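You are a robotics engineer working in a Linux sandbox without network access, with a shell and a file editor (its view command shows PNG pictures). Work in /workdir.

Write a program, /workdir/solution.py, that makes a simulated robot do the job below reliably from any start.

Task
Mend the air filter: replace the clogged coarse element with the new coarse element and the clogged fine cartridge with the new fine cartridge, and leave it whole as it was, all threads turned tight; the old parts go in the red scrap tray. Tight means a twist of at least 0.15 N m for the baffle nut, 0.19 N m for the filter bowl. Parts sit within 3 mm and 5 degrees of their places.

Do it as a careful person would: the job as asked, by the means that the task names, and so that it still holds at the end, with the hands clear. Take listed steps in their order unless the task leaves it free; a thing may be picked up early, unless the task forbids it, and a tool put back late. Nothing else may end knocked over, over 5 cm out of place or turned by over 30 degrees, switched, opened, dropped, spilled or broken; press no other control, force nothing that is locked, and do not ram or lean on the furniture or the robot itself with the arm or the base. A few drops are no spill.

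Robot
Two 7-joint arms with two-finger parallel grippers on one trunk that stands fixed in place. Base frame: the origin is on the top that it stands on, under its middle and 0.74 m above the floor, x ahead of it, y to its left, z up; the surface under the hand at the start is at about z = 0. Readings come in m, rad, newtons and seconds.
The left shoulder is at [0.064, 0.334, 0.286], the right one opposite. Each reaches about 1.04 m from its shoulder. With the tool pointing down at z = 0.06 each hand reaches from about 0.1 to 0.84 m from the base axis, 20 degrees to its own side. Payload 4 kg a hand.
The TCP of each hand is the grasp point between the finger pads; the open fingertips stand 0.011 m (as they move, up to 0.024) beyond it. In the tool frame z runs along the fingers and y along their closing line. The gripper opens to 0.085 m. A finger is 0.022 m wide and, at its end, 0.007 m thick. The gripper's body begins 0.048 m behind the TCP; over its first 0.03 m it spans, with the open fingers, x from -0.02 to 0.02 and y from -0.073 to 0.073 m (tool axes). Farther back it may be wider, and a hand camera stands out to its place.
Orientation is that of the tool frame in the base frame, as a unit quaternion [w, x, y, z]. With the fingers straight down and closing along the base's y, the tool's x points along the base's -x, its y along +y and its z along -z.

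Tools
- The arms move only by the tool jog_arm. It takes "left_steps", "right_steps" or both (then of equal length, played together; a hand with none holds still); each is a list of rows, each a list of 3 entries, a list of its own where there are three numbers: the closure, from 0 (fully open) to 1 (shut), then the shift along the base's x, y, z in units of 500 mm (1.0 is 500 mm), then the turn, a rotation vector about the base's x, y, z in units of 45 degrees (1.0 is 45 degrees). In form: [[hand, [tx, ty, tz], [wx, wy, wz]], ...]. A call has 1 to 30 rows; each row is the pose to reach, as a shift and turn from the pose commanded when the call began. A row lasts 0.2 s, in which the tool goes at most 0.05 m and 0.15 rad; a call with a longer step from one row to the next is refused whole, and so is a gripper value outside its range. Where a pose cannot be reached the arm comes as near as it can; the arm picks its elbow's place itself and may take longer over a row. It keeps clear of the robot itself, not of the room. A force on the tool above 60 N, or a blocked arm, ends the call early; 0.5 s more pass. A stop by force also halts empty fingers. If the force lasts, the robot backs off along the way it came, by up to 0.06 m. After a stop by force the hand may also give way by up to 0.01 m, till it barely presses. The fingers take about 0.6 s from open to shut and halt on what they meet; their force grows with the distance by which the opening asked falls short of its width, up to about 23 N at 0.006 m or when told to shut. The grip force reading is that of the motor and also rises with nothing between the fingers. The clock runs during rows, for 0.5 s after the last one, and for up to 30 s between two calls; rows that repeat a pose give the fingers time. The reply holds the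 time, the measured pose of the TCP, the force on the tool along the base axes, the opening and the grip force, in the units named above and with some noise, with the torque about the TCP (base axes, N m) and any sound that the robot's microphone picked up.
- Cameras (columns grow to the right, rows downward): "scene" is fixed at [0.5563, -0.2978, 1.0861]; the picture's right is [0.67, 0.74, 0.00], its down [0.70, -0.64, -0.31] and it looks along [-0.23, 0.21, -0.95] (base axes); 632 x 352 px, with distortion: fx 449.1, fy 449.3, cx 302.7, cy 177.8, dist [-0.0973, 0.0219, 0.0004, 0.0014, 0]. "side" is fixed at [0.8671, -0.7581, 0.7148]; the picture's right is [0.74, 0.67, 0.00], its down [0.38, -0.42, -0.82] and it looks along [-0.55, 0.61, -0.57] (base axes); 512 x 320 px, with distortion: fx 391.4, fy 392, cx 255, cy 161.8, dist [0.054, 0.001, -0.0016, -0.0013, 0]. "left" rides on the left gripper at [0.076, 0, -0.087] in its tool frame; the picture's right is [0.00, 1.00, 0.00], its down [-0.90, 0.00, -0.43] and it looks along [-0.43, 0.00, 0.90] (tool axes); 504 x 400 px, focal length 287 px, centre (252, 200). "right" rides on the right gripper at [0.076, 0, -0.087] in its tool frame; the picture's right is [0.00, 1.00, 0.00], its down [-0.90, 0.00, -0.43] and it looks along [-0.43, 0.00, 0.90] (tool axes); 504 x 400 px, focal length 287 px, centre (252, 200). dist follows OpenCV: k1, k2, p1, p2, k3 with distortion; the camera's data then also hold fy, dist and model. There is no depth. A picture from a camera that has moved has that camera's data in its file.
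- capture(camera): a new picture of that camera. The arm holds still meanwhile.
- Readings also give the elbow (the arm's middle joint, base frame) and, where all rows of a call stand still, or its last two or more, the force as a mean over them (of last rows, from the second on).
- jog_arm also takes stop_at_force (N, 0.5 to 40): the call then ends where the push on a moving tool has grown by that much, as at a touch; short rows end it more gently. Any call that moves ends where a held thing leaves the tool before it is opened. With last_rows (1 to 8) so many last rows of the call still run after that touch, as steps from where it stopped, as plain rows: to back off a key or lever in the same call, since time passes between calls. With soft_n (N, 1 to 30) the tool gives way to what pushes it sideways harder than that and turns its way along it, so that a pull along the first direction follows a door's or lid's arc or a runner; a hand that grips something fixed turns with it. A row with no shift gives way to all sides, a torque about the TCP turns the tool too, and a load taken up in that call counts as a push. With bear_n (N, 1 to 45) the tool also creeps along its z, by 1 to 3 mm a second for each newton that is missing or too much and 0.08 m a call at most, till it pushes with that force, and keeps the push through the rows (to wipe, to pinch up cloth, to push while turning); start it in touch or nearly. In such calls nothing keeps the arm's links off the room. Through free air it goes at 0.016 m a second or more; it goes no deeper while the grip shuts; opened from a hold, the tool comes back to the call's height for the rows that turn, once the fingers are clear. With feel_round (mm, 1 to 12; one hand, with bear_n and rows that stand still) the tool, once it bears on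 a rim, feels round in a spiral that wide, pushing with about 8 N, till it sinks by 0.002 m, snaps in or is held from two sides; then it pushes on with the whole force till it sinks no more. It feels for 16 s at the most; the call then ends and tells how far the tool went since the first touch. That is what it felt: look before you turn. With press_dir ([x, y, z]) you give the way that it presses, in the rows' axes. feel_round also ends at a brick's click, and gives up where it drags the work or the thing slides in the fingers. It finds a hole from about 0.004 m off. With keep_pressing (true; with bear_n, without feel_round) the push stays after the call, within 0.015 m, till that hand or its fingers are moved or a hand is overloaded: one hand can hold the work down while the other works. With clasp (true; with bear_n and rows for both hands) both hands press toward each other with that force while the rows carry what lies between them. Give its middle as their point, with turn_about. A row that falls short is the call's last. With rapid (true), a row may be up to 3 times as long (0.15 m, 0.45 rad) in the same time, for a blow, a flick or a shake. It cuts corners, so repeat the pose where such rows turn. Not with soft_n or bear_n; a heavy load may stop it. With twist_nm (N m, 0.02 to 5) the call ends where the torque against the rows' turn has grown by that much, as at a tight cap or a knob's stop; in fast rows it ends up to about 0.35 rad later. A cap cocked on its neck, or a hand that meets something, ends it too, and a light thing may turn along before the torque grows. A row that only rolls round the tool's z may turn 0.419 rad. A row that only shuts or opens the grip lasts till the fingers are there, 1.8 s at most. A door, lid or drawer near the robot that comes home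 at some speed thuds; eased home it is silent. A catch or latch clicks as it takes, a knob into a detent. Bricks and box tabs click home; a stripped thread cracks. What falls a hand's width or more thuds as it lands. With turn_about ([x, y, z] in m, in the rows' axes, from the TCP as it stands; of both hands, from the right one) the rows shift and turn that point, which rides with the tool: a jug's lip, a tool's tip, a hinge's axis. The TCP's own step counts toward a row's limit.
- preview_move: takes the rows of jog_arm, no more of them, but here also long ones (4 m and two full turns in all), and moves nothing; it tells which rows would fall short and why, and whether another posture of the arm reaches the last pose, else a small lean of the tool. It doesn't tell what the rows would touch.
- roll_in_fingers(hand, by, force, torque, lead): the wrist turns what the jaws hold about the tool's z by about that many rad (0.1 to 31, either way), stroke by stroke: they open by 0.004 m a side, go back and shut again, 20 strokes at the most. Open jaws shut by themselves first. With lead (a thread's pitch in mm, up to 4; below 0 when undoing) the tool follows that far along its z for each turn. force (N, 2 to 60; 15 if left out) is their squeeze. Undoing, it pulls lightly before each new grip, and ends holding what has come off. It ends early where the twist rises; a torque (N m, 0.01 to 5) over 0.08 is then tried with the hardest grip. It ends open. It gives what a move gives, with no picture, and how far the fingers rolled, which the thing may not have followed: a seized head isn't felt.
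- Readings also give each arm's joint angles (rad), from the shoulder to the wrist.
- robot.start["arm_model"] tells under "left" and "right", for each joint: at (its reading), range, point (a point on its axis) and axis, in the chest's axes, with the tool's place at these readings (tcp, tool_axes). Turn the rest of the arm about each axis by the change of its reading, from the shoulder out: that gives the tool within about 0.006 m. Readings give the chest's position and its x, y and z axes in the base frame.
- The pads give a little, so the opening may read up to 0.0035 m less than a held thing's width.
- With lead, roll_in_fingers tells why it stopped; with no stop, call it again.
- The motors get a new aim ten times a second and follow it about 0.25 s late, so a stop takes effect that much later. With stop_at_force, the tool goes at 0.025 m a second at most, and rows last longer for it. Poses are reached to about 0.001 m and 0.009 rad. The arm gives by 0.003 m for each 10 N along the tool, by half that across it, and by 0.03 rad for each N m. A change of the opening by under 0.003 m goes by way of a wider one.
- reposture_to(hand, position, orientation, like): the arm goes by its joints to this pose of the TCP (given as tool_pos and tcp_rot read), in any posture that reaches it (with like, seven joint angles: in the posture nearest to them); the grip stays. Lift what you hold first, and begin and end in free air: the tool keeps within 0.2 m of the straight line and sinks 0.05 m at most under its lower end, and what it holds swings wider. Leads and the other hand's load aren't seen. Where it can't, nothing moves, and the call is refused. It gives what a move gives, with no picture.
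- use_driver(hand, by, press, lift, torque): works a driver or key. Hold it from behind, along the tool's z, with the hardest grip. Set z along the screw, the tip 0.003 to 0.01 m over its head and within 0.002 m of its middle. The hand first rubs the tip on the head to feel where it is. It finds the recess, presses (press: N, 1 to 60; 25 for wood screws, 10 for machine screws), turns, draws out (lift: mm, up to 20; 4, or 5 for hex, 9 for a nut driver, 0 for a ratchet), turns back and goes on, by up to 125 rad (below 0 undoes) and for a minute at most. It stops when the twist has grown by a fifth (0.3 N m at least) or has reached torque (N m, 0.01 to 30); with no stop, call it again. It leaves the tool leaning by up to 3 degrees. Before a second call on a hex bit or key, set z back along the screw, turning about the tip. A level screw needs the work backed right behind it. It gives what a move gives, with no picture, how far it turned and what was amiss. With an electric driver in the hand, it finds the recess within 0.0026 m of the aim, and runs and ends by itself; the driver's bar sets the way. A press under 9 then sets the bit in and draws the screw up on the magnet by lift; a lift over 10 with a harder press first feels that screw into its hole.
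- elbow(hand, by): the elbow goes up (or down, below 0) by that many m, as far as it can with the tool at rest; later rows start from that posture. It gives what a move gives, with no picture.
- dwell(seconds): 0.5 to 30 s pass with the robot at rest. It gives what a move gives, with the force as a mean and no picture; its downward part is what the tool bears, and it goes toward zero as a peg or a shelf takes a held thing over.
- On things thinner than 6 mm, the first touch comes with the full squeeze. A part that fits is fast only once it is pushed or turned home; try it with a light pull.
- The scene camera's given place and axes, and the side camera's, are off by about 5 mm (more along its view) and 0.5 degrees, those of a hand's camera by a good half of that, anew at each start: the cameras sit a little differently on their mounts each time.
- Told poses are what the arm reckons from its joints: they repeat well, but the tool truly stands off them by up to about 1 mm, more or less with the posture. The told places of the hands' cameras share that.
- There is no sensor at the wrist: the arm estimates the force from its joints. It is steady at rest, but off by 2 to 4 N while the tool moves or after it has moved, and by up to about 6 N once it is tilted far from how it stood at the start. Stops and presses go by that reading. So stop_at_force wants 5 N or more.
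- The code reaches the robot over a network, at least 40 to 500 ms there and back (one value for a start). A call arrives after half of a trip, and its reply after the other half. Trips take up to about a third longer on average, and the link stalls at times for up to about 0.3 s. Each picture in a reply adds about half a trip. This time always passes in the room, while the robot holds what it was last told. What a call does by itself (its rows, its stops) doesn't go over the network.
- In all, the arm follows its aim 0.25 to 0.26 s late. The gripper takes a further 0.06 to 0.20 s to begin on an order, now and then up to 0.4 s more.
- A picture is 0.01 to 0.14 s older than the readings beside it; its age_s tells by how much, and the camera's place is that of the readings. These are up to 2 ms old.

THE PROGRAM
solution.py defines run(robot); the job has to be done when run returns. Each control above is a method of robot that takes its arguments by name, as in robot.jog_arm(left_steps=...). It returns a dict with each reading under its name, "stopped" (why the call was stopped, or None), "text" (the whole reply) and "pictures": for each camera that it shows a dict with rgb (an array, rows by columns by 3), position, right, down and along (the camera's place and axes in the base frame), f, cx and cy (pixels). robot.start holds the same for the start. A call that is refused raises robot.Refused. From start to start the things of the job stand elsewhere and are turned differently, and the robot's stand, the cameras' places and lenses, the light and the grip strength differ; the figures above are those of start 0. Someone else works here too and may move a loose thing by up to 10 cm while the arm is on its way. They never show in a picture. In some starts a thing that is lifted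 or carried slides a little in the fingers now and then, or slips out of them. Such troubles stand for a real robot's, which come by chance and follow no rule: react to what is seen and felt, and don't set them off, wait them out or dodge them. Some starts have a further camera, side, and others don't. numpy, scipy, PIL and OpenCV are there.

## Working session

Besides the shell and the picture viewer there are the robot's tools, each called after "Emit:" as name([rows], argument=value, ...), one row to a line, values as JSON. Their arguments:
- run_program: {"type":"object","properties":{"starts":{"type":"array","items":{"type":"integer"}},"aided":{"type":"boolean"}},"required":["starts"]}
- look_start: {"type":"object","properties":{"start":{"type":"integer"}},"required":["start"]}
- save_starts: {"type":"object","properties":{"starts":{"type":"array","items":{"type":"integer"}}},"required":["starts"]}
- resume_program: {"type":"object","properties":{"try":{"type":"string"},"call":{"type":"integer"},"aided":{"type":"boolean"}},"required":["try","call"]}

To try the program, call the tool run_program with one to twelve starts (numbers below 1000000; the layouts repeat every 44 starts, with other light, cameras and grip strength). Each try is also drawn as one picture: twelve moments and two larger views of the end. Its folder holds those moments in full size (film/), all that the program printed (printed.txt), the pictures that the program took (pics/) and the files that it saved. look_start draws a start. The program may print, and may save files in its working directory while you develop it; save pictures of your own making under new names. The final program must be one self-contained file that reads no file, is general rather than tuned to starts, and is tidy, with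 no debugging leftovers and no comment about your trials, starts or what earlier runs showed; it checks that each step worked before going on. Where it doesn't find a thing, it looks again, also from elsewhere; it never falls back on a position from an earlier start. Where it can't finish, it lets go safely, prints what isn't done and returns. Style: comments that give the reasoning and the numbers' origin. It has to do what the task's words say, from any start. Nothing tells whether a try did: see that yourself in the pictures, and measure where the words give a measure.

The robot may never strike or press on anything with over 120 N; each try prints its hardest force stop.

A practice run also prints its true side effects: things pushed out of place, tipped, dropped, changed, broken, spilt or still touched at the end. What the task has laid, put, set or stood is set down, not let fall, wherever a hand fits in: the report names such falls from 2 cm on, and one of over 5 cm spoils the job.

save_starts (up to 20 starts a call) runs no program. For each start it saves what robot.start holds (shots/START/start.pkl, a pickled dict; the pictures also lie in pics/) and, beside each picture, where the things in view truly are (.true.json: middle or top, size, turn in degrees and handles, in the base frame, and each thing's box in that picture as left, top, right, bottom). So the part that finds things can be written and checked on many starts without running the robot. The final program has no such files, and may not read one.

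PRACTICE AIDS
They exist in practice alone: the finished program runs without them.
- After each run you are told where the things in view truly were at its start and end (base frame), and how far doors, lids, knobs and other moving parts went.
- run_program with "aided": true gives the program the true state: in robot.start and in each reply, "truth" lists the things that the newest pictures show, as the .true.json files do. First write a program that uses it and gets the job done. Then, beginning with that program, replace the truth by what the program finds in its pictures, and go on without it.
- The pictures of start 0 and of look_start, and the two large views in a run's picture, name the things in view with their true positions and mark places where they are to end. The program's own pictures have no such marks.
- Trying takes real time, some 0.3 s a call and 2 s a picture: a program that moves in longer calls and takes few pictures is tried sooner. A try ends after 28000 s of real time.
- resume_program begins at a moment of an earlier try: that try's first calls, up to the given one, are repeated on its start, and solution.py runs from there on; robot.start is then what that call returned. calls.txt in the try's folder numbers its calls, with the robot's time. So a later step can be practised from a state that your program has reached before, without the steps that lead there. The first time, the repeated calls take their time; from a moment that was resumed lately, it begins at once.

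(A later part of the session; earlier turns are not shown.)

```bash
cd /workdir && sed -n 148,260p runs/045_start3052/log.txt | cut -c1-200
```

```text
STEP fit ['baffle nut']
133  385.3 open<approach<fetch<fit l p(0.1507 -0.2332 0.1652) y-3.14 tl0.004 o0.0552 F(-1 -0 -2) T-0.16 q3 0.22 q7 -1.30 n1
134  387.8 drive<go<travel<approach l p(0.3198 0.0199 0.1348) y-2.55 tl0.000 o0.0552 F(-4 -0 -1) T-0.06 q3 0.37 q7 -1.24 n9
135  387.8 capture<look<look_around<fetch capture {'camera': 'left'}
   SPOT baffle nut True [0.3203 0.0182 0.0065] [0. 0. 1.] err None
136  388.9 drive<go<travel<approach l p(0.3199 0.0176 0.1344) y-2.55 tl0.004 o0.0552 F(-4 -0 -0) T0.07 q3 0.37 q7 -1.25 n1
137  393.9 feel_to<descend<grasp<fetch l p(0.3201 0.0183 0.0262) y-2.55 tl0.004 o0.0552 F(1 -2 0) T-0.08 q3 0.28 q7 -1.13 n3
138  395.1 shut<grasp<fetch<fit l p(0.3201 0.0185 0.0263) y-2.55 tl0.004 o0.0300 F(-0 -0 0) T-0.04 q3 0.28 q7 -1.13 n1
139  399.1 regrip<grasp<fetch<fit l p(0.3208 0.0176 0.0271) y2.16 tl0.009 o0.0300 F(-3 -0 1) T0.01 q3 -0.12 q7 -0.07 n11
140  400.6 glide<grasp<fetch<fit l p(0.3201 0.0181 0.0870) y2.16 tl0.009 o0.0300 F(-2 -2 -1) T-0.06 q3 -0.16 q7 -0.04 n4
141  405.4 drive<go<travel<insert l p(0.2027 -0.1910 0.1603) y-2.55 tl0.006 o0.0300 F(-3 0 -1) T-0.01 q3 0.17 q7 -1.80 n21
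142  406.9 drive<go<travel<insert l p(0.1500 -0.2319 0.1518) y-2.16 tl0.002 o0.0300 F(-1 1 -1) T0.06 q3 0.26 q7 -2.25 n4
143  408.9 feel_to<probe<lower<insert l p(0.1505 -0.2325 0.1329) y-2.17 tl0.003 o0.0300 F(-2 -1 -0) T0.11 q3 0.26 q7 -2.24 n2 STOP stopped in row 2 (left hand): the force on the tool changed by as muc
144  410.1 feel_to<probe<lower<insert l p(0.1504 -0.2324 0.1329) y-2.17 tl0.004 o0.0300 F(-2 0 -0) T0.12 q3 0.26 q7 -2.24 n1 STOP stopped in row 1 (left hand): the force on the tool changed by as much
145  415.2 start_thread<insert<fit l p(0.1504 -0.2325 0.1319) y2.16 tl0.004 o0.0300 F(3 0 1) T0.08 q3 -0.23 q7 -0.56 n22
146  416.2 start_thread<insert<fit l p(0.1488 -0.2317 0.1349) y2.16 tl0.002 o0.0300 F(-2 1 -0) T-0.04 q3 -0.23 q7 -0.56 n2
147  418.6 start_thread<insert<fit l p(0.1492 -0.2316 0.1347) y-2.17 tl0.002 o0.0300 F(-2 2 -1) T-0.05 q3 0.26 q7 -2.25 n9
148  436.3 press<insert<fit l p(0.1510 -0.2304 0.1273) y-2.18 tl0.026 o0.0300 F(-1 -10 4) T-0.04 q3 0.25 q7 -2.21 n6
149  437.1 press<insert<fit l p(0.1510 -0.2304 0.1273) y-2.18 tl0.026 o0.0300 F(0 -12 -0) T-0.07 q3 0.24 q7 -2.21 n1
150  442.2 start_thread<insert<fit l p(0.1511 -0.2324 0.1270) y2.14 tl0.009 o0.0300 F(-1 -10 2) T0.06 q3 -0.25 q7 -0.54 n22
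151  443.2 start_thread<insert<fit l p(0.1511 -0.2325 0.1270) y2.14 tl0.009 o0.0300 F(-0 -11 -6) T0.08 q3 -0.25 q7 -0.54 n2
152  444.1 start_thread<insert<fit l p(0.1511 -0.2325 0.1270) y2.14 tl0.009 o0.0300 F(-0 -9 -0) T0.07 q3 -0.25 q7 -0.54 n1
153  446.0 open<screw_home<fit l p(0.1511 -0.2325 0.1270) y2.14 tl0.007 o0.0413 F(-3 1 -1) T0.09 q3 -0.25 q7 -0.54 n1
154  449.9 regrip<screw_home<fit l p(0.1528 -0.2280 0.1270) y-2.17 tl0.021 o0.0307 F(1 -3 -0) T0.07 q3 0.25 q7 -2.22 n13
155  452.3 screw_home<fit l p(0.1518 -0.2340 0.1267) y2.15 tl0.007 o0.0300 F(2 -13 -3) T0.06 q3 -0.24 q7 -0.55 n9
156  456.2 regrip<screw_home<fit l p(0.1524 -0.2284 0.1266) y-2.17 tl0.020 o0.0307 F(2 -4 -1) T0.00 q3 0.26 q7 -2.22 n13
157  458.6 screw_home<fit l p(0.1515 -0.2336 0.1267) y2.16 tl0.007 o0.0300 F(1 -13 -0) T-0.05 q3 -0.23 q7 -0.56 n9
158  462.6 regrip<screw_home<fit l p(0.1523 -0.2285 0.1264) y-2.17 tl0.018 o0.0304 F(3 -5 -1) T-0.01 q3 0.26 q7 -2.22 n13
159  465.0 screw_home<fit l p(0.1517 -0.2339 0.1266) y2.15 tl0.010 o0.0300 F(0 -15 -2) T0.02 q3 -0.23 q7 -0.55 n9
160  468.9 regrip<screw_home<fit l p(0.1527 -0.2283 0.1262) y-2.17 tl0.020 o0.0300 F(1 -5 -1) T0.11 q3 0.26 q7 -2.22 n13
161  471.3 screw_home<fit l p(0.1526 -0.2347 0.1260) y2.15 tl0.011 o0.0300 F(4 -18 -1) T-0.07 q3 -0.23 q7 -0.55 n9
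162  475.2 regrip<screw_home<fit l p(0.1526 -0.2279 0.1259) y-2.17 tl0.023 o0.0307 F(1 -5 -2) T0.00 q3 0.26 q7 -2.22 n13
163  478.4 screw_home<fit l p(0.1513 -0.2331 0.1257) y2.16 tl0.006 o0.0300 F(0 -15 1) T-0.04 q3 -0.23 q7 -0.55 n9
164  482.3 regrip<screw_home<fit l p(0.1525 -0.2280 0.1255) y-2.17 tl0.023 o0.0304 F(0 -4 0) T0.10 q3 0.26 q7 -2.21 n13
165  484.7 screw_home<fit l p(0.1519 -0.2340 0.1254) y2.15 tl0.007 o0.0300 F(3 -18 -1) T-0.03 q3 -0.23 q7 -0.55 n9
166  489.0 regrip<screw_home<fit l p(0.1533 -0.2272 0.1255) y-2.17 tl0.017 o0.0300 F(3 -5 -2) T0.10 q3 0.27 q7 -2.21 n13
167  491.5 screw_home<fit l p(0.1530 -0.2356 0.1255) y2.15 tl0.017 o0.0300 F(3 -18 -0) T-0.04 q3 -0.23 q7 -0.55 n9
168  495.6 regrip<screw_home<fit l p(0.1530 -0.2280 0.1256) y-2.17 tl0.017 o0.0307 F(2 -5 -1) T-0.07 q3 0.27 q7 -2.21 n13
169  498.8 screw_home<fit l p(0.1527 -0.2352 0.1254) y2.15 tl0.016 o0.0307 F(3 -19 -1) T0.01 q3 -0.23 q7 -0.55 n9
170  502.8 regrip<screw_home<fit l p(0.1525 -0.2280 0.1246) y-2.17 tl0.020 o0.0307 F(2 -4 -1) T0.11 q3 0.27 q7 -2.21 n13
171  505.2 screw_home<fit l p(0.1522 -0.2350 0.1245) y2.16 tl0.014 o0.0307 F(4 -19 -3) T0.10 q3 -0.22 q7 -0.55 n9
172  509.2 regrip<screw_home<fit l p(0.1528 -0.2279 0.1246) y-2.16 tl0.018 o0.0307 F(3 -6 1) T0.07 q3 0.27 q7 -2.22 n13
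173  511.6 screw_home<fit l p(0.1514 -0.2333 0.1247) y2.16 tl0.004 o0.0300 F(2 -14 -1) T0.03 q3 -0.22 q7 -0.55 n9
174  515.7 regrip<screw_home<fit l p(0.1527 -0.2281 0.1243) y-2.17 tl0.019 o0.0307 F(2 -3 0) T-0.11 q3 0.27 q7 -2.21 n13
175  518.9 screw_home<fit l p(0.1515 -0.2336 0.1241) y2.16 tl0.010 o0.0300 F(2 -14 -0) T0.11 q3 -0.23 q7 -0.55 n9
176  523.0 regrip<screw_home<fit l p(0.1528 -0.2280 0.1238) y-2.17 tl0.020 o0.0307 F(1 -4 -1) T0.12 q3 0.27 q7 -2.21 n13
177  525.5 screw_home<fit l p(0.1514 -0.2333 0.1238) y2.15 tl0.004 o0.0300 F(2 -15 0) T0.09 q3 -0.22 q7 -0.55 n9
178  529.8 regrip<screw_home<fit l p(0.1525 -0.2280 0.1233) y-2.17 tl0.021 o0.0300 F(2 -4 -2) T-0.04 q3 0.27 q7 -2.21 n13
179  533.0 screw_home<fit l p(0.1526 -0.2350 0.1230) y2.16 tl0.012 o0.0300 F(2 -20 -1) T0.15 q3 -0.22 q7 -0.55 n9
180  536.9 regrip<screw_home<fit l p(0.1527 -0.2282 0.1235) y-2.17 tl0.023 o0.0300 F(2 -4 -0) T0.03 q3 0.27 q7 -2.21 n13
181  539.7 screw_home<fit l p(0.1525 -0.2346 0.1235) y2.16 tl0.010 o0.0300 F(2 -16 2) T0.03 q3 -0.22 q7 -0.55 n9
182  543.8 regrip<screw_home<fit l p(0.1528 -0.2280 0.1232) y-2.17 tl0.016 o0.0304 F(2 -4 1) T-0.03 q3 0.27 q7 -2.21 n13
183  545.8 screw_home<fit l p(0.1546 -0.2311 0.1233) y-2.99 tl0.013 o0.0304 F(-3 0 -1) T-0.02 q3 0.06 q7 -1.51 n9 STOP stopped in row 5 (left hand): the torque grew by the amount asked; the
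184  548.4 regrip<tighten<screw_home<fit l p(0.1503 -0.2317 0.1233) y-3.14 tl0.010 o0.0307 F(-2 -1 -1) T0.08 q3 0.02 q7 -1.39 n5
185  554.2 tighten<screw_home<fit l:roll p(0.1504 -0.2317 0.1232) y2.44 tl0.017 o0.0460 F(-1 1 -2) T0.13 q3 -0.16 q7 -0.78
186  555.3 open<tighten<screw_home<fit l p(0.1504 -0.2317 0.1232) y2.44 tl0.017 o0.0408 F(-2 1 -2) T0.15 q3 -0.16 q7 -0.78 n1
187  559.0 regrip<screw_home<fit l p(0.1498 -0.2321 0.1240) y-2.16 tl0.012 o0.0307 F(-0 -2 0) T0.05 q3 0.28 q7 -2.23 n12
188  561.5 screw_home<fit l p(0.1502 -0.2313 0.1234) y2.15 tl0.014 o0.0307 F(-2 4 1) T-0.04 q3 -0.23 q7 -0.54 n9
189  565.5 regrip<screw_home<fit l p(0.1500 -0.2318 0.1237) y-2.16 tl0.016 o0.0307 F(-0 -1 0) T-0.03 q3 0.28 q7 -2.24 n13
190  568.3 screw_home<fit l p(0.1504 -0.2317 0.1233) y2.16 tl0.013 o0.0307 F(1 -1 -1) T-0.06 q3 -0.23 q7 -0.54 n9
191  572.3 regrip<screw_home<fit l p(0.1500 -0.2318 0.1229) y-2.16 tl0.012 o0.0307 F(-2 2 0) T0.12 q3 0.28 q7 -2.23 n13
192  574.7 screw_home<fit l p(0.1503 -0.2316 0.1227) y2.16 tl0.013 o0.0307 F(-1 -0 1) T-0.09 q3 -0.23 q7 -0.54 n9
193  579.0 regrip<screw_home<fit l p(0.1498 -0.2322 0.1236) y-2.17 tl0.012 o0.0300 F(-1 -1 -2) T0.01 q3 0.28 q7 -2.23 n13
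194  581.4 screw_home<fit l p(0.1502 -0.2311 0.1233) y2.15 tl0.008 o0.0300 F(-1 4 2) T0.10 q3 -0.23 q7 -0.54 n9
195  584.6 regrip<tighten<screw_home<fit l p(0.1499 -0.2316 0.1234) y3.14 tl0.013 o0.0304 F(1 0 -0) T-0.05 q3 0.03 q7 -1.38 n9
196  590.4 tighten<screw_home<fit l:roll p(0.1500 -0.2312 0.1232) y2.44 tl0.012 o0.0451 F(-2 -0 -1) T-0.07 q3 -0.15 q7 -0.79
197  591.5 open<tighten<screw_home<fit l p(0.1500 -0.2312 0.1232) y2.44 tl0.012 o0.0413 F(-3 -1 -1) T-0.05 q3 -0.15 q7 -0.79 n1
198  595.1 regrip<screw_home<fit l p(0.1500 -0.2319 0.1226) y-2.16 tl0.006 o0.0304 F(-3 -0 -1) T0.10 q3 0.28 q7 -2.23 n12
199  597.7 screw_home<fit l p(0.1502 -0.2314 0.1222) y2.15 tl0.008 o0.0304 F(-2 -0 -0) T0.08 q3 -0.22 q7 -0.55 n9
200  601.0 regrip<tighten<screw_home<fit l p(0.1503 -0.2316 0.1230) y-3.14 tl0.008 o0.0300 F(-0 2 -1) T-0.03 q3 0.04 q7 -1.40 n9
201  606.8 tighten<screw_home<fit l:roll p(0.1503 -0.2316 0.1228) y2.44 tl0.012 o0.0451 F(-2 1 -1) T-0.02 q3 -0.14 q7 -0.79
202  607.9 open<tighten<screw_home<fit l p(0.1503 -0.2316 0.1228) y2.44 tl0.012 o0.0413 F(-2 1 -1) T-0.02 q3 -0.14 q7 -0.79 n1
203  611.5 regrip<screw_home<fit l p(0.1500 -0.2319 0.1228) y-2.16 tl0.012 o0.0304 F(-2 -2 -0) T-0.06 q3 0.29 q7 -2.24 n12
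204  614.0 screw_home<fit l p(0.1502 -0.2315 0.1224) y2.16 tl0.016 o0.0304 F(-0 2 1) T-0.02 q3 -0.22 q7 -0.55 n9
205  617.2 regrip<tighten<screw_home<fit l p(0.1502 -0.2317 0.1229) y-3.14 tl0.009 o0.0300 F(-3 -0 -0) T-0.02 q3 0.04 q7 -1.39 n9
206  623.1 tighten<screw_home<fit l:roll p(0.1500 -0.2316 0.1227) y2.44 tl0.016 o0.0451 F(-2 -1 0) T-0.03 q3 -0.14 q7 -0.80
207  624.1 open<tighten<screw_home<fit l p(0.1500 -0.2316 0.1227) y2.44 tl0.016 o0.0413 F(-2 -1 1) T-0.02 q3 -0.14 q7 -0.80 n1
208  627.6 regrip<screw_home<fit l p(0.1500 -0.2321 0.1224) y-2.16 tl0.011 o0.0307 F(-4 1 -0) T-0.10 q3 0.29 q7 -2.23 n12
209  630.0 screw_home<fit l p(0.1502 -0.2317 0.1219) y2.16 tl0.010 o0.0307 F(-2 2 0) T-0.14 q3 -0.21 q7 -0.56 n9
210  633.3 regrip<tighten<screw_home<fit l p(0.1500 -0.2319 0.1230) y3.14 tl0.012 o0.0304 F(-2 -0 -0) T-0.15 q3 0.04 q7 -1.40 n9
211  639.1 tighten<screw_home<fit l:roll p(0.1500 -0.2319 0.1228) y2.44 tl0.014 o0.0451 F(-2 -1 -1) T-0.05 q3 -0.13 q7 -0.80
212  640.1 open<tighten<screw_home<fit l p(0.1500 -0.2319 0.1228) y2.44 tl0.014 o0.0413 F(-2 -1 -1) T-0.01 q3 -0.13 q7 -0.80 n1
213  642.8 regrip<tighten<screw_home<fit l p(0.1498 -0.2320 0.1223) y3.14 tl0.016 o0.0307 F(-4 -4 -0) T0.00 q3 0.04 q7 -1.39 n8
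214  648.6 tighten<screw_home<fit l:roll p(0.1497 -0.2318 0.1222) y2.44 tl0.017 o0.0460 F(-1 0 -1) T-0.10 q3 -0.13 q7 -0.80
215  649.6 open<tighten<screw_home<fit l p(0.1497 -0.2318 0.1222) y2.44 tl0.017 o0.0408 F(-2 0 -1) T-0.12 q3 -0.13 q7 -0.80 n1
216  652.4 regrip<tighten<screw_home<fit l p(0.1510 -0.2321 0.1228) y-3.14 tl0.020 o0.0307 F(-1 2 0) T-0.02 q3 0.03 q7 -1.38 n8
217  658.3 tighten<screw_home<fit l:roll p(0.1508 -0.2324 0.1227) y2.44 tl0.018 o0.0456 F(-3 -2 -0) T-0.05 q3 -0.14 q7 -0.78
218  659.3 open<tighten<screw_home<fit l p(0.1508 -0.2324 0.1226) y2.44 tl0.018 o0.0404 F(-3 -2 0) T-0.09 q3 -0.14 q7 -0.78 n1
SETBACK the baffle nut does not get tight
RECOVER
219  663.4 feel_to<back_out<recover<recover l p(0.1504 -0.2320 0.2108) y2.44 tl0.016 o0.0408 F(-1 1 -1) T-0.15 q3 -0.15 q7 -0.77 n3
220  664.5 open<approach<take_off<fit l p(0.1505 -0.2320 0.2103) y2.44 tl0.016 o0.0484 F(-1 2 0) T-0.11 q3 -0.15 q7 -0.77 n1
221  666.7 drive<go<travel<approach l p(0.1504 -0.2318 0.1526) y-3.14 tl0.006 o0.0484 F(-3 0 1) T0.02 q3 0.02 q7 -1.40 n8
222  668.6 feel_to<descend<take_off<fit l p(0.1501 -0.2307 0.1220) y-3.14 tl0.006 o0.0484 F(-0 -0 1) T-0.17 q3 0.02 q7 -1.39 n1
223  669.8 shut<take_off<fit l p(0.1504 -0.2318 0.1228) y-3.14 tl0.008 o0.0304 F(-1 0 0) T-0.19 q3 0.02 q7 -1.39 n1
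224  671.8 unscrew<take_off<fit l p(0.1502 -0.2320 0.1230) y-2.16 tl0.007 o0.0304 F(-2 -2 -7) T-0.10 q3 0.28 q7 -2.24 n7
225  676.5 unscrew<take_off<fit l p(0.1502 -0.2320 0.1231) y-2.16 tl0.004 o0.0304 F(-2 -3 -5) T-0.03 q3 0.27 q7 -2.24 n16
226  680.9 unscrew<take_off<fit l p(0.1501 -0.2322 0.1231) y-2.16 tl0.004 o0.0307 F(-2 -1 -7) T-0.08 q3 0.27 q7 -2.24 n16
227  685.7 unscrew<take_off<fit l p(0.1499 -0.2323 0.1232) y-2.16 tl0.002 o0.0307 F(-1 -2 -5) T0.00 q3 0.27 q7 -2.24 n16
228  690.5 unscrew<take_off<fit l p(0.1497 -0.2324 0.1229) y-2.15 tl0.007 o0.0307 F(-2 -3 -5) T-0.12 q3 0.28 q7 -2.25 n16
229  695.0 unscrew<take_off<fit l p(0.1502 -0.2318 0.1228) y-2.16 tl0.002 o0.0307 F(-2 -4 -8) T0.12 q3 0.27 q7 -2.24 n16
230  699.8 unscrew<take_off<fit l p(0.1499 -0.2323 0.1232) y-2.16 tl0.004 o0.0304 F(-2 -3 -4) T-0.12 q3 0.27 q7 -2.24 n16
231  704.2 unscrew<take_off<fit l p(0.1499 -0.2323 0.1228) y-2.15 tl0.003 o0.0300 F(-2 -4 -7) T-0.11 q3 0.28 q7 -2.24 n16
232  708.9 unscrew<take_off<fit l p(0.1497 -0.2323 0.1229) y-2.16 tl0.006 o0.0300 F(-2 -3 -5) T-0.04 q3 0.28 q7 -2.24 n16
233  713.5 unscrew<take_off<fit l p(0.1497 -0.2326 0.1230) y-2.15 tl0.002 o0.0304 F(-0 -5 -6) T-0.12 q3 0.28 q7 -2.24 n16
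234  718.2 unscrew<take_off<fit l p(0.1499 -0.2321 0.1227) y-2.16 tl0.004 o0.0307 F(-3 -2 -5) T-0.03 q3 0.28 q7 -2.24 n16
235  722.9 unscrew<take_off<fit l p(0.1501 -0.2320 0.1228) y-2.16 tl0.002 o0.0307 F(-2 -3 -7) T-0.15 q3 0.28 q7 -2.24 n16
236  727.5 unscrew<take_off<fit l p(0.1502 -0.2319 0.1233) y-2.16 tl0.000 o0.0307 F(-0 -2 -6) T-0.05 q3 0.27 q7 -2.24 n16
237  732.0 unscrew<take_off<fit l p(0.1501 -0.2318 0.1229) y-2.16 tl0.004 o0.0307 F(-1 -2 -6) T-0.01 q3 0.28 q7 -2.24 n16
238  736.4 unscrew<take_off<fit l p(0.1500 -0.2321 0.1235) y-2.15 tl0.002 o0.0307 F(-1 -2 -5) T-0.06 q3 0.28 q7 -2.24 n16
239  741.0 unscrew<take_off<fit l p(0.1501 -0.2321 0.1236) y-2.16 tl0.004 o0.0304 F(-3 -3 -7) T-0.03 q3 0.28 q7 -2.24 n16
240  745.6 unscrew<take_off<fit l p(0.1503 -0.2319 0.1243) y-2.16 tl0.004 o0.0300 F(-3 -1 -6) T-0.13 q3 0.27 q7 -2.24 n16
241  750.1 unscrew<take_off<fit l p(0.1499 -0.2323 0.1243) y-2.16 tl0.006 o0.0304 F(-2 -4 -6) T-0.12 q3 0.28 q7 -2.24 n16
```

```bash
cd /workdir && sed -n 261,368p runs/045_start3052/log.txt | cut -c1-150 | awk 'NR%3==0 || /STOP|tighten|start_thr|lower/' | head -70
```

```text
244  764.1 unscrew<take_off<fit l p(0.1500 -0.2321 0.1250) y-2.16 tl0.004 o0.0307 F(-1 -1 -6) T-0.13 q3 0.28 q7 -2.24 n16
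247  778.8 unscrew<take_off<fit l p(0.1500 -0.2322 0.1254) y-2.16 tl0.004 o0.0304 F(-2 -2 -7) T0.03 q3 0.28 q7 -2.24 n16
250  792.7 unscrew<take_off<fit l p(0.1500 -0.2322 0.1259) y-2.16 tl0.002 o0.0304 F(-1 -4 -8) T0.04 q3 0.27 q7 -2.24 n16
253  806.3 unscrew<take_off<fit l p(0.1502 -0.2320 0.1268) y-2.16 tl0.004 o0.0307 F(-2 -2 -7) T0.00 q3 0.28 q7 -2.24 n16
256  820.1 unscrew<take_off<fit l p(0.1502 -0.2318 0.1271) y-2.16 tl0.007 o0.0304 F(-0 -2 -7) T-0.04 q3 0.28 q7 -2.24 n16
259  833.9 unscrew<take_off<fit l p(0.1499 -0.2324 0.1278) y-2.15 tl0.002 o0.0307 F(0 -5 -5) T-0.08 q3 0.27 q7 -2.24 n16
262  844.9 feel_to<probe<take_off<fit l p(0.1501 -0.2319 0.1538) y-2.16 tl0.004 o0.0307 F(-1 -2 -2) T-0.11 q3 0.28 q7 -2.25 n2
264  847.9 feel_to<probe<lower<insert l p(0.1503 -0.2319 0.1281) y-2.16 tl0.006 o0.0307 F(-2 -0 -1) T-0.11 q3 0.27 q7 -2.24 n2 STOP stopped in row 2 (
265  852.9 start_thread<insert<fit l p(0.1502 -0.2319 0.1279) y-3.14 tl0.003 o0.0307 F(-2 2 2) T-0.14 q3 0.02 q7 -1.40 n22
266  854.0 start_thread<insert<fit l p(0.1502 -0.2319 0.1279) y-3.14 tl0.003 o0.0307 F(-2 -1 -8) T-0.15 q3 0.02 q7 -1.40 n2
267  854.8 start_thread<insert<fit l p(0.1502 -0.2319 0.1279) y-3.14 tl0.003 o0.0307 F(-2 1 -3) T-0.16 q3 0.02 q7 -1.40 n1
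268  855.8 open<screw_home<fit l p(0.1502 -0.2321 0.1281) y-3.14 tl0.003 o0.0408 F(-1 -1 -3) T-0.21 q3 0.02 q7 -1.40 n1
271  864.0 regrip<screw_home<fit l p(0.1499 -0.2323 0.1290) y-2.16 tl0.002 o0.0304 F(-1 -2 2) T-0.19 q3 0.27 q7 -2.24 n9
274  870.5 screw_home<fit l p(0.1499 -0.2318 0.1279) y-3.14 tl0.000 o0.0300 F(-2 -2 -1) T-0.06 q3 0.02 q7 -1.40 n5
277  879.2 regrip<screw_home<fit l p(0.1497 -0.2325 0.1284) y-2.16 tl0.003 o0.0307 F(-1 -0 1) T-0.06 q3 0.27 q7 -2.24 n9
280  885.9 screw_home<fit l p(0.1499 -0.2319 0.1275) y3.14 tl0.004 o0.0307 F(-1 0 1) T0.01 q3 0.02 q7 -1.40 n5
283  894.0 regrip<screw_home<fit l p(0.1498 -0.2323 0.1274) y-2.15 tl0.002 o0.0307 F(-2 0 -0) T-0.15 q3 0.27 q7 -2.25 n9
286  900.8 screw_home<fit l p(0.1496 -0.2320 0.1270) y3.14 tl0.006 o0.0307 F(1 1 0) T-0.13 q3 0.02 q7 -1.40 n5
289  908.8 regrip<screw_home<fit l p(0.1502 -0.2320 0.1266) y-2.15 tl0.002 o0.0300 F(1 -2 -2) T-0.07 q3 0.27 q7 -2.25 n9
292  915.1 screw_home<fit l p(0.1501 -0.2318 0.1261) y-3.14 tl0.002 o0.0300 F(-4 0 -1) T-0.06 q3 0.02 q7 -1.40 n5
295  923.6 regrip<screw_home<fit l p(0.1502 -0.2320 0.1260) y-2.15 tl0.004 o0.0307 F(0 -1 1) T0.03 q3 0.27 q7 -2.24 n9
298  930.2 screw_home<fit l p(0.1499 -0.2319 0.1254) y3.14 tl0.003 o0.0307 F(-3 0 -2) T-0.04 q3 0.02 q7 -1.40 n5
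301  938.3 regrip<screw_home<fit l p(0.1499 -0.2324 0.1253) y-2.15 tl0.002 o0.0307 F(1 -2 -0) T-0.11 q3 0.27 q7 -2.24 n9
304  945.1 screw_home<fit l p(0.1505 -0.2318 0.1247) y-3.14 tl0.007 o0.0307 F(-1 2 -1) T-0.06 q3 0.03 q7 -1.41 n5
307  952.9 regrip<screw_home<fit l p(0.1507 -0.2314 0.1244) y-2.15 tl0.004 o0.0300 F(2 1 -0) T-0.19 q3 0.27 q7 -2.24 n9
310  959.6 screw_home<fit l p(0.1497 -0.2316 0.1242) y3.14 tl0.006 o0.0300 F(-2 0 -2) T-0.09 q3 0.02 q7 -1.40 n5
313  967.6 regrip<screw_home<fit l p(0.1500 -0.2319 0.1237) y-2.15 tl0.004 o0.0307 F(-2 -2 0) T-0.11 q3 0.28 q7 -2.24 n9
316  974.1 screw_home<fit l p(0.1495 -0.2318 0.1238) y-3.14 tl0.006 o0.0307 F(-2 -2 -0) T-0.14 q3 0.03 q7 -1.41 n5
319  982.4 regrip<screw_home<fit l p(0.1502 -0.2316 0.1238) y-2.16 tl0.003 o0.0307 F(-0 0 1) T-0.16 q3 0.28 q7 -2.24 n9
322  988.7 screw_home<fit l p(0.1498 -0.2316 0.1230) y3.14 tl0.006 o0.0307 F(-2 1 -1) T-0.13 q3 0.03 q7 -1.40 n5
325  996.8 regrip<screw_home<fit l p(0.1502 -0.2319 0.1227) y-2.15 tl0.004 o0.0300 F(-2 -0 -2) T-0.20 q3 0.28 q7 -2.24 n9
328 1003.4 screw_home<fit l p(0.1497 -0.2320 0.1224) y-3.14 tl0.008 o0.0304 F(-2 -0 -2) T-0.03 q3 0.03 q7 -1.40 n5
331 1011.3 regrip<screw_home<fit l p(0.1502 -0.2321 0.1223) y-2.16 tl0.006 o0.0307 F(-1 -2 -2) T-0.07 q3 0.27 q7 -2.24 n9
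334 1018.3 screw_home<fit l p(0.1500 -0.2317 0.1215) y-3.14 tl0.002 o0.0307 F(-1 2 -1) T-0.03 q3 0.03 q7 -1.40 n5
337 1026.8 regrip<screw_home<fit l p(0.1505 -0.2316 0.1219) y-2.15 tl0.004 o0.0307 F(-1 -4 1) T-0.17 q3 0.28 q7 -2.24 n9
340 1033.3 screw_home<fit l p(0.1497 -0.2317 0.1208) y-3.14 tl0.008 o0.0304 F(-1 -1 -1) T-0.16 q3 0.03 q7 -1.40 n5
343 1041.3 regrip<screw_home<fit l p(0.1499 -0.2317 0.1214) y-2.16 tl0.003 o0.0300 F(0 -2 -1) T-0.10 q3 0.28 q7 -2.24 n9
344 1042.8 screw_home<fit l p(0.1495 -0.2319 0.1213) y-2.73 tl0.004 o0.0300 F(1 -1 1) T-0.35 q3 0.13 q7 -1.75 n5 STOP stopped in row 4 (left hand): th
345 1045.1 regrip<tighten<screw_home<fit l p(0.1509 -0.2316 0.1223) y-2.64 tl0.004 o0.0304 F(-3 2 1) T-0.18 q3 0.16 q7 -1.83 n5
346 1057.9 tighten<screw_home<fit l:roll p(0.1507 -0.2316 0.1222) y-2.73 tl0.011 o0.0460 F(-2 -1 -1) T-0.13 q3 0.13 q7 -1.75 STOP the twist at the wri
347 1058.9 open<tighten<screw_home<fit l p(0.1507 -0.2316 0.1222) y-2.73 tl0.011 o0.0413 F(-3 -0 -0) T-0.11 q3 0.13 q7 -1.75 n1
349 1060.7 glide<let_go<fit l p(0.1502 -0.2310 0.1531) y-2.73 tl0.010 o0.0492 F(-2 1 -3) T-0.14 q3 0.14 q7 -1.75 n1
```

```bash
cd /workdir && sed -n 356,436p runs/045_start3055/log.txt | cut -c1-220
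```

```text
321  845.0 regrip<grasp<fetch<fit l p(0.2008 0.0593 0.0542) y1.77 tl0.002 o0.0488 F(0 -0 -0) T0.05 q3 -0.39 q7 -0.24 n11
322  846.3 glide<grasp<fetch<fit l p(0.2000 0.0592 0.1139) y1.77 tl0.002 o0.0488 F(1 0 -1) T-0.10 q3 -0.56 q7 -0.09 n3
323  847.6 reposture<drive<go<travel l:repo p(0.2002 0.0596 0.1439) y1.77 tl0.002 o0.0488 F(0 0 -1) T-0.05 q3 -0.56 q7 0.02 dq 0.10 0.10 dt 1.2 off 0.00
324  849.5 reposture<drive<go<travel l:repo p(0.2118 -0.0292 0.1669) y2.18 tl0.014 o0.0488 F(0 1 -1) T-0.03 q3 -0.29 q7 -0.33 dq 0.31 0.35 dt 1.9 off 0.01
325  851.3 reposture<drive<go<travel l:repo p(0.1999 -0.1171 0.1971) y2.55 tl0.003 o0.0488 F(0 2 0) T0.09 q3 -0.02 q7 -0.68 dq 0.31 0.35 dt 1.8 off 0.02
326  852.1 glide<drive<go<travel l p(0.1999 -0.1174 0.1976) y2.56 tl0.007 o0.0488 F(-0 1 1) T0.08 q3 -0.02 q7 -0.69 n1
327  856.0 feel_to<probe<lower<insert l p(0.1997 -0.1171 0.1249) y2.56 tl0.002 o0.0488 F(-1 2 -0) T0.12 q3 -0.02 q7 -0.69 n5 STOP stopped in row 5 (left hand): the force on the tool changed by as much
328  857.2 feel_to<probe<lower<insert l p(0.1999 -0.1173 0.1245) y2.56 tl0.000 o0.0488 F(-1 0 -2) T-0.08 q3 -0.02 q7 -0.69 n1 STOP stopped in row 1 (left hand): the force on the tool changed by as much
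329  862.2 start_thread<insert<fit l p(0.1994 -0.1171 0.1221) y0.59 tl0.006 o0.0488 F(0 0 0) T0.12 q3 -0.56 q7 0.91 n22
330  863.2 start_thread<insert<fit l p(0.1998 -0.1174 0.1253) y0.59 tl0.006 o0.0488 F(0 1 -1) T-0.03 q3 -0.56 q7 0.91 n2
331  865.7 start_thread<insert<fit l p(0.1994 -0.1170 0.1255) y2.56 tl0.004 o0.0488 F(0 -1 -1) T0.11 q3 -0.04 q7 -0.71 n9
332  883.1 press<insert<fit l p(0.1967 -0.1156 0.1192) y2.57 tl0.020 o0.0488 F(10 7 9) T-0.05 q3 -0.04 q7 -0.75 n6
333  884.0 press<insert<fit l p(0.1966 -0.1156 0.1192) y2.57 tl0.022 o0.0488 F(11 6 2) T-0.01 q3 -0.04 q7 -0.75 n1
334  889.0 start_thread<insert<fit l p(0.2026 -0.1152 0.1184) y0.61 tl0.010 o0.0488 F(10 5 6) T0.00 q3 -0.59 q7 0.88 n22
335  890.0 start_thread<insert<fit l p(0.2026 -0.1152 0.1184) y0.61 tl0.008 o0.0488 F(11 2 -2) T0.03 q3 -0.59 q7 0.87 n2
336  890.9 start_thread<insert<fit l p(0.2026 -0.1152 0.1184) y0.61 tl0.008 o0.0488 F(11 4 2) T0.03 q3 -0.59 q7 0.87 n1
337  892.8 open<screw_home<fit l p(0.2026 -0.1152 0.1184) y0.61 tl0.008 o0.0587 F(-0 -0 -0) T0.07 q3 -0.59 q7 0.88 n1
338  897.1 regrip<screw_home<fit l p(0.1961 -0.1153 0.1188) y2.56 tl0.015 o0.0488 F(4 9 4) T0.10 q3 -0.05 q7 -0.75 n13
339  899.5 screw_home<fit l p(0.2030 -0.1151 0.1181) y0.61 tl0.007 o0.0488 F(14 10 4) T0.15 q3 -0.60 q7 0.87 n9
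340  904.1 regrip<screw_home<fit l p(0.1962 -0.1154 0.1180) y2.56 tl0.016 o0.0485 F(5 7 5) T0.13 q3 -0.07 q7 -0.76 n13
341  906.5 screw_home<fit l p(0.2028 -0.1153 0.1175) y0.61 tl0.004 o0.0485 F(14 8 2) T0.19 q3 -0.59 q7 0.87 n9
342  910.9 regrip<screw_home<fit l p(0.1960 -0.1152 0.1174) y2.57 tl0.016 o0.0479 F(5 7 3) T0.07 q3 -0.06 q7 -0.76 n13
343  914.1 screw_home<fit l p(0.2028 -0.1153 0.1166) y0.61 tl0.010 o0.0479 F(15 8 4) T0.12 q3 -0.60 q7 0.86 n9
344  918.5 regrip<screw_home<fit l p(0.1961 -0.1155 0.1167) y2.56 tl0.015 o0.0488 F(3 7 5) T-0.04 q3 -0.07 q7 -0.76 n13
345  922.5 screw_home<fit l p(0.2028 -0.1152 0.1161) y0.61 tl0.007 o0.0488 F(14 11 4) T0.15 q3 -0.59 q7 0.87 n9
346  926.9 regrip<screw_home<fit l p(0.1959 -0.1151 0.1160) y2.56 tl0.015 o0.0485 F(5 6 1) T0.08 q3 -0.05 q7 -0.75 n13
347  929.3 screw_home<fit l p(0.2032 -0.1151 0.1154) y0.61 tl0.008 o0.0485 F(13 9 1) T0.08 q3 -0.59 q7 0.86 n9
348  933.9 regrip<screw_home<fit l p(0.1959 -0.1151 0.1154) y2.56 tl0.017 o0.0479 F(5 7 2) T-0.06 q3 -0.07 q7 -0.76 n13
349  937.5 screw_home<fit l p(0.2031 -0.1151 0.1149) y0.61 tl0.009 o0.0479 F(14 9 -0) T0.13 q3 -0.58 q7 0.87 n9
350  941.4 regrip<tighten<screw_home<fit l p(0.1997 -0.1193 0.1165) y1.59 tl0.020 o0.0488 F(10 0 0) T0.11 q3 -0.32 q7 0.06 n9
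351  947.2 tighten<screw_home<fit l:roll p(0.2000 -0.1188 0.1164) y0.88 tl0.025 o0.0729 F(0 0 -0) T0.03 q3 -0.52 q7 0.64
352  948.2 open<tighten<screw_home<fit l p(0.2000 -0.1188 0.1163) y0.88 tl0.025 o0.0587 F(0 -0 -0) T0.02 q3 -0.52 q7 0.64 n1
353  952.4 regrip<screw_home<fit l p(0.1994 -0.1173 0.1161) y2.55 tl0.020 o0.0479 F(0 -0 0) T-0.02 q3 -0.06 q7 -0.74 n12
354  955.6 screw_home<fit l p(0.2001 -0.1171 0.1155) y0.58 tl0.017 o0.0479 F(3 3 -1) T-0.02 q3 -0.61 q7 0.89 n9
355  959.3 regrip<tighten<screw_home<fit l p(0.1994 -0.1176 0.1159) y1.57 tl0.020 o0.0488 F(2 -0 -0) T-0.02 q3 -0.34 q7 0.05 n9
356  965.2 tighten<screw_home<fit l:roll p(0.1992 -0.1175 0.1158) y0.87 tl0.026 o0.0729 F(1 0 0) T0.01 q3 -0.52 q7 0.62
357  966.2 open<tighten<screw_home<fit l p(0.1992 -0.1175 0.1157) y0.87 tl0.026 o0.0587 F(1 0 1) T0.01 q3 -0.52 q7 0.62 n1
358  969.4 regrip<tighten<screw_home<fit l p(0.1997 -0.1169 0.1168) y1.57 tl0.020 o0.0485 F(1 0 2) T0.04 q3 -0.34 q7 0.05 n8
359  975.2 tighten<screw_home<fit l:roll p(0.2000 -0.1171 0.1167) y0.87 tl0.025 o0.0713 F(1 1 -1) T0.03 q3 -0.52 q7 0.62
360  976.2 open<tighten<screw_home<fit l p(0.2000 -0.1171 0.1166) y0.87 tl0.025 o0.0584 F(1 1 -1) T0.03 q3 -0.52 q7 0.62 n1
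361  979.6 regrip<tighten<screw_home<fit l p(0.1995 -0.1174 0.1156) y1.57 tl0.022 o0.0488 F(0 1 -0) T0.07 q3 -0.34 q7 0.05 n8
362  985.5 tighten<screw_home<fit l:roll p(0.1998 -0.1175 0.1154) y0.87 tl0.020 o0.0729 F(1 1 -0) T0.10 q3 -0.53 q7 0.63
363  986.5 open<tighten<screw_home<fit l p(0.1998 -0.1175 0.1154) y0.87 tl0.020 o0.0587 F(1 1 -0) T0.11 q3 -0.53 q7 0.63 n1
SETBACK the coarse filter's bowl does not get tight
RECOVER
364  990.8 feel_to<back_out<recover<recover l p(0.1995 -0.1168 0.2058) y0.87 tl0.020 o0.0587 F(1 -0 -1) T-0.14 q3 -0.59 q7 0.70 n3
365  991.8 open<approach<take_off<fit l p(0.1995 -0.1168 0.2058) y0.87 tl0.019 o0.0667 F(1 -0 -1) T-0.08 q3 -0.59 q7 0.70 n1
366  994.3 reposture<drive<go<travel l:repo p(0.1998 -0.1174 0.1973) y0.59 tl0.002 o0.0667 F(-0 -1 -0) T0.08 q3 -0.03 q7 1.27 dq 0.56 0.57 dt 2.5 off 0.03
367  995.1 glide<drive<go<travel l p(0.1998 -0.1174 0.1974) y0.59 tl0.002 o0.0667 F(0 -0 -0) T0.06 q3 -0.03 q7 1.27 n1
368  999.0 feel_to<descend<take_off<fit l p(0.2000 -0.1162 0.1158) y0.59 tl0.002 o0.0667 F(2 0 0) T0.20 q3 -0.04 q7 1.26 n3
369 1000.6 shut<take_off<fit l p(0.1999 -0.1172 0.1162) y0.59 tl0.003 o0.0485 F(-1 -2 -1) T0.07 q3 -0.04 q7 1.26 n1
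370 1003.4 unscrew<take_off<fit l p(0.1998 -0.1175 0.1170) y2.55 tl0.003 o0.0485 F(-0 -2 -5) T0.06 q3 0.51 q7 -0.35 n11
371 1009.9 unscrew<take_off<fit l p(0.1996 -0.1173 0.1165) y2.56 tl0.004 o0.0488 F(-0 -2 -6) T-0.09 q3 0.50 q7 -0.34 n24
372 1016.1 unscrew<take_off<fit l p(0.1993 -0.1168 0.1171) y2.56 tl0.006 o0.0479 F(-1 1 -5) T0.04 q3 0.49 q7 -0.36 n24
373 1022.5 unscrew<take_off<fit l p(0.1999 -0.1173 0.1168) y2.55 tl0.003 o0.0488 F(1 -2 -8) T0.03 q3 0.51 q7 -0.34 n24
374 1028.9 unscrew<take_off<fit l p(0.1995 -0.1171 0.1201) y2.55 tl0.004 o0.0488 F(-0 0 -1) T-0.16 q3 0.50 q7 -0.35 n24
375 1032.6 feel_to<probe<take_off<fit l p(0.2003 -0.1171 0.1971) y2.55 tl0.004 o0.0488 F(1 0 -2) T-0.11 q3 0.56 q7 -0.40 n4
376 1034.9 reposture<drive<go<travel l:repo p(0.2002 -0.1169 0.1971) y2.55 tl0.004 o0.0488 F(0 -0 -2) T-0.06 q3 -0.01 q7 -0.68 dq 0.57 0.28 dt 2.3 off 0.01
377 1035.8 glide<drive<go<travel l p(0.1995 -0.1175 0.1966) y2.56 tl0.006 o0.0488 F(1 1 -1) T0.05 q3 -0.02 q7 -0.68 n1
378 1040.0 feel_to<probe<lower<insert l p(0.1998 -0.1173 0.1169) y2.56 tl0.004 o0.0488 F(1 0 2) T0.10 q3 -0.02 q7 -0.69 n5 STOP stopped in row 5 (left hand): the force on the tool changed by as much
379 1045.1 start_thread<insert<fit l p(0.1999 -0.1175 0.1164) y0.59 tl0.006 o0.0488 F(0 1 4) T0.16 q3 -0.56 q7 0.91 n22
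380 1046.1 start_thread<insert<fit l p(0.1999 -0.1175 0.1164) y0.59 tl0.006 o0.0488 F(2 -3 -5) T0.12 q3 -0.56 q7 0.91 n2
381 1046.9 start_thread<insert<fit l p(0.1999 -0.1175 0.1164) y0.59 tl0.006 o0.0488 F(2 -1 1) T0.08 q3 -0.56 q7 0.91 n1
382 1048.0 open<screw_home<fit l p(0.1999 -0.1174 0.1163) y0.59 tl0.006 o0.0587 F(0 0 0) T0.09 q3 -0.56 q7 0.91 n1
383 1052.2 regrip<screw_home<fit l p(0.1998 -0.1171 0.1203) y2.55 tl0.004 o0.0488 F(0 1 1) T-0.08 q3 -0.04 q7 -0.70 n13
384 1054.6 screw_home<fit l p(0.2002 -0.1176 0.1199) y0.58 tl0.006 o0.0488 F(-0 -1 3) T0.19 q3 -0.56 q7 0.93 n9
385 1059.3 regrip<screw_home<fit l p(0.1997 -0.1173 0.1192) y2.55 tl0.008 o0.0479 F(1 1 1) T-0.15 q3 -0.04 q7 -0.69 n13
386 1062.2 screw_home<fit l p(0.2003 -0.1173 0.1184) y0.59 tl0.009 o0.0479 F(-0 0 -0) T0.07 q3 -0.58 q7 0.92 n9
387 1067.0 regrip<screw_home<fit l p(0.2000 -0.1172 0.1183) y2.55 tl0.004 o0.0488 F(0 0 -1) T0.06 q3 -0.03 q7 -0.69 n13
388 1069.5 screw_home<fit l p(0.1997 -0.1176 0.1178) y0.59 tl0.004 o0.0488 F(-0 1 0) T0.06 q3 -0.57 q7 0.91 n9
389 1074.0 regrip<screw_home<fit l p(0.1995 -0.1172 0.1180) y2.55 tl0.006 o0.0485 F(0 -0 0) T-0.05 q3 -0.05 q7 -0.70 n13
390 1077.2 screw_home<fit l p(0.1999 -0.1174 0.1174) y0.58 tl0.007 o0.0485 F(1 0 -0) T0.08 q3 -0.56 q7 0.92 n9
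391 1082.2 regrip<screw_home<fit l p(0.1996 -0.1172 0.1176) y2.55 tl0.004 o0.0485 F(1 0 0) T0.02 q3 -0.04 q7 -0.70 n13
392 1084.6 screw_home<fit l p(0.1999 -0.1175 0.1172) y0.58 tl0.006 o0.0485 F(0 2 3) T0.13 q3 -0.56 q7 0.93 n9
393 1089.1 regrip<screw_home<fit l p(0.1995 -0.1171 0.1170) y2.55 tl0.004 o0.0488 F(-0 0 0) T-0.06 q3 -0.04 q7 -0.69 n13
394 1090.5 screw_home<fit l p(0.1997 -0.1170 0.1168) y2.02 tl0.004 o0.0488 F(0 0 2) T0.02 q3 -0.19 q7 -0.26 n9 STOP stopped in row 4 (left hand): the torque grew by the amount asked; the
395 1093.6 regrip<tighten<screw_home<fit l p(0.1999 -0.1168 0.1162) y1.57 tl0.003 o0.0488 F(1 -1 -0) T-0.01 q3 -0.31 q7 0.10 n6
396 1107.3 tighten<screw_home<fit l:roll p(0.2000 -0.1169 0.1163) y1.33 tl0.000 o0.0729 F(0 -0 -0) T0.00 q3 -0.38 q7 0.30 STOP the twist at the wrist rose to the torque asked for
397 1108.5 open<tighten<screw_home<fit l p(0.2000 -0.1169 0.1162) y1.33 tl0.000 o0.0587 F(0 -1 -0) T0.00 q3 -0.38 q7 0.30 n1
398 1109.6 open<let_go<fit l p(0.2000 -0.1169 0.1162) y1.33 tl0.000 o0.0667 F(0 -1 0) T0.00 q3 -0.38 q7 0.30 n1
399 1110.8 glide<let_go<fit l p(0.1998 -0.1158 0.1981) y1.33 tl0.002 o0.0667 F(0 -1 -1) T-0.02 q3 -0.42 q7 0.35 n3
```

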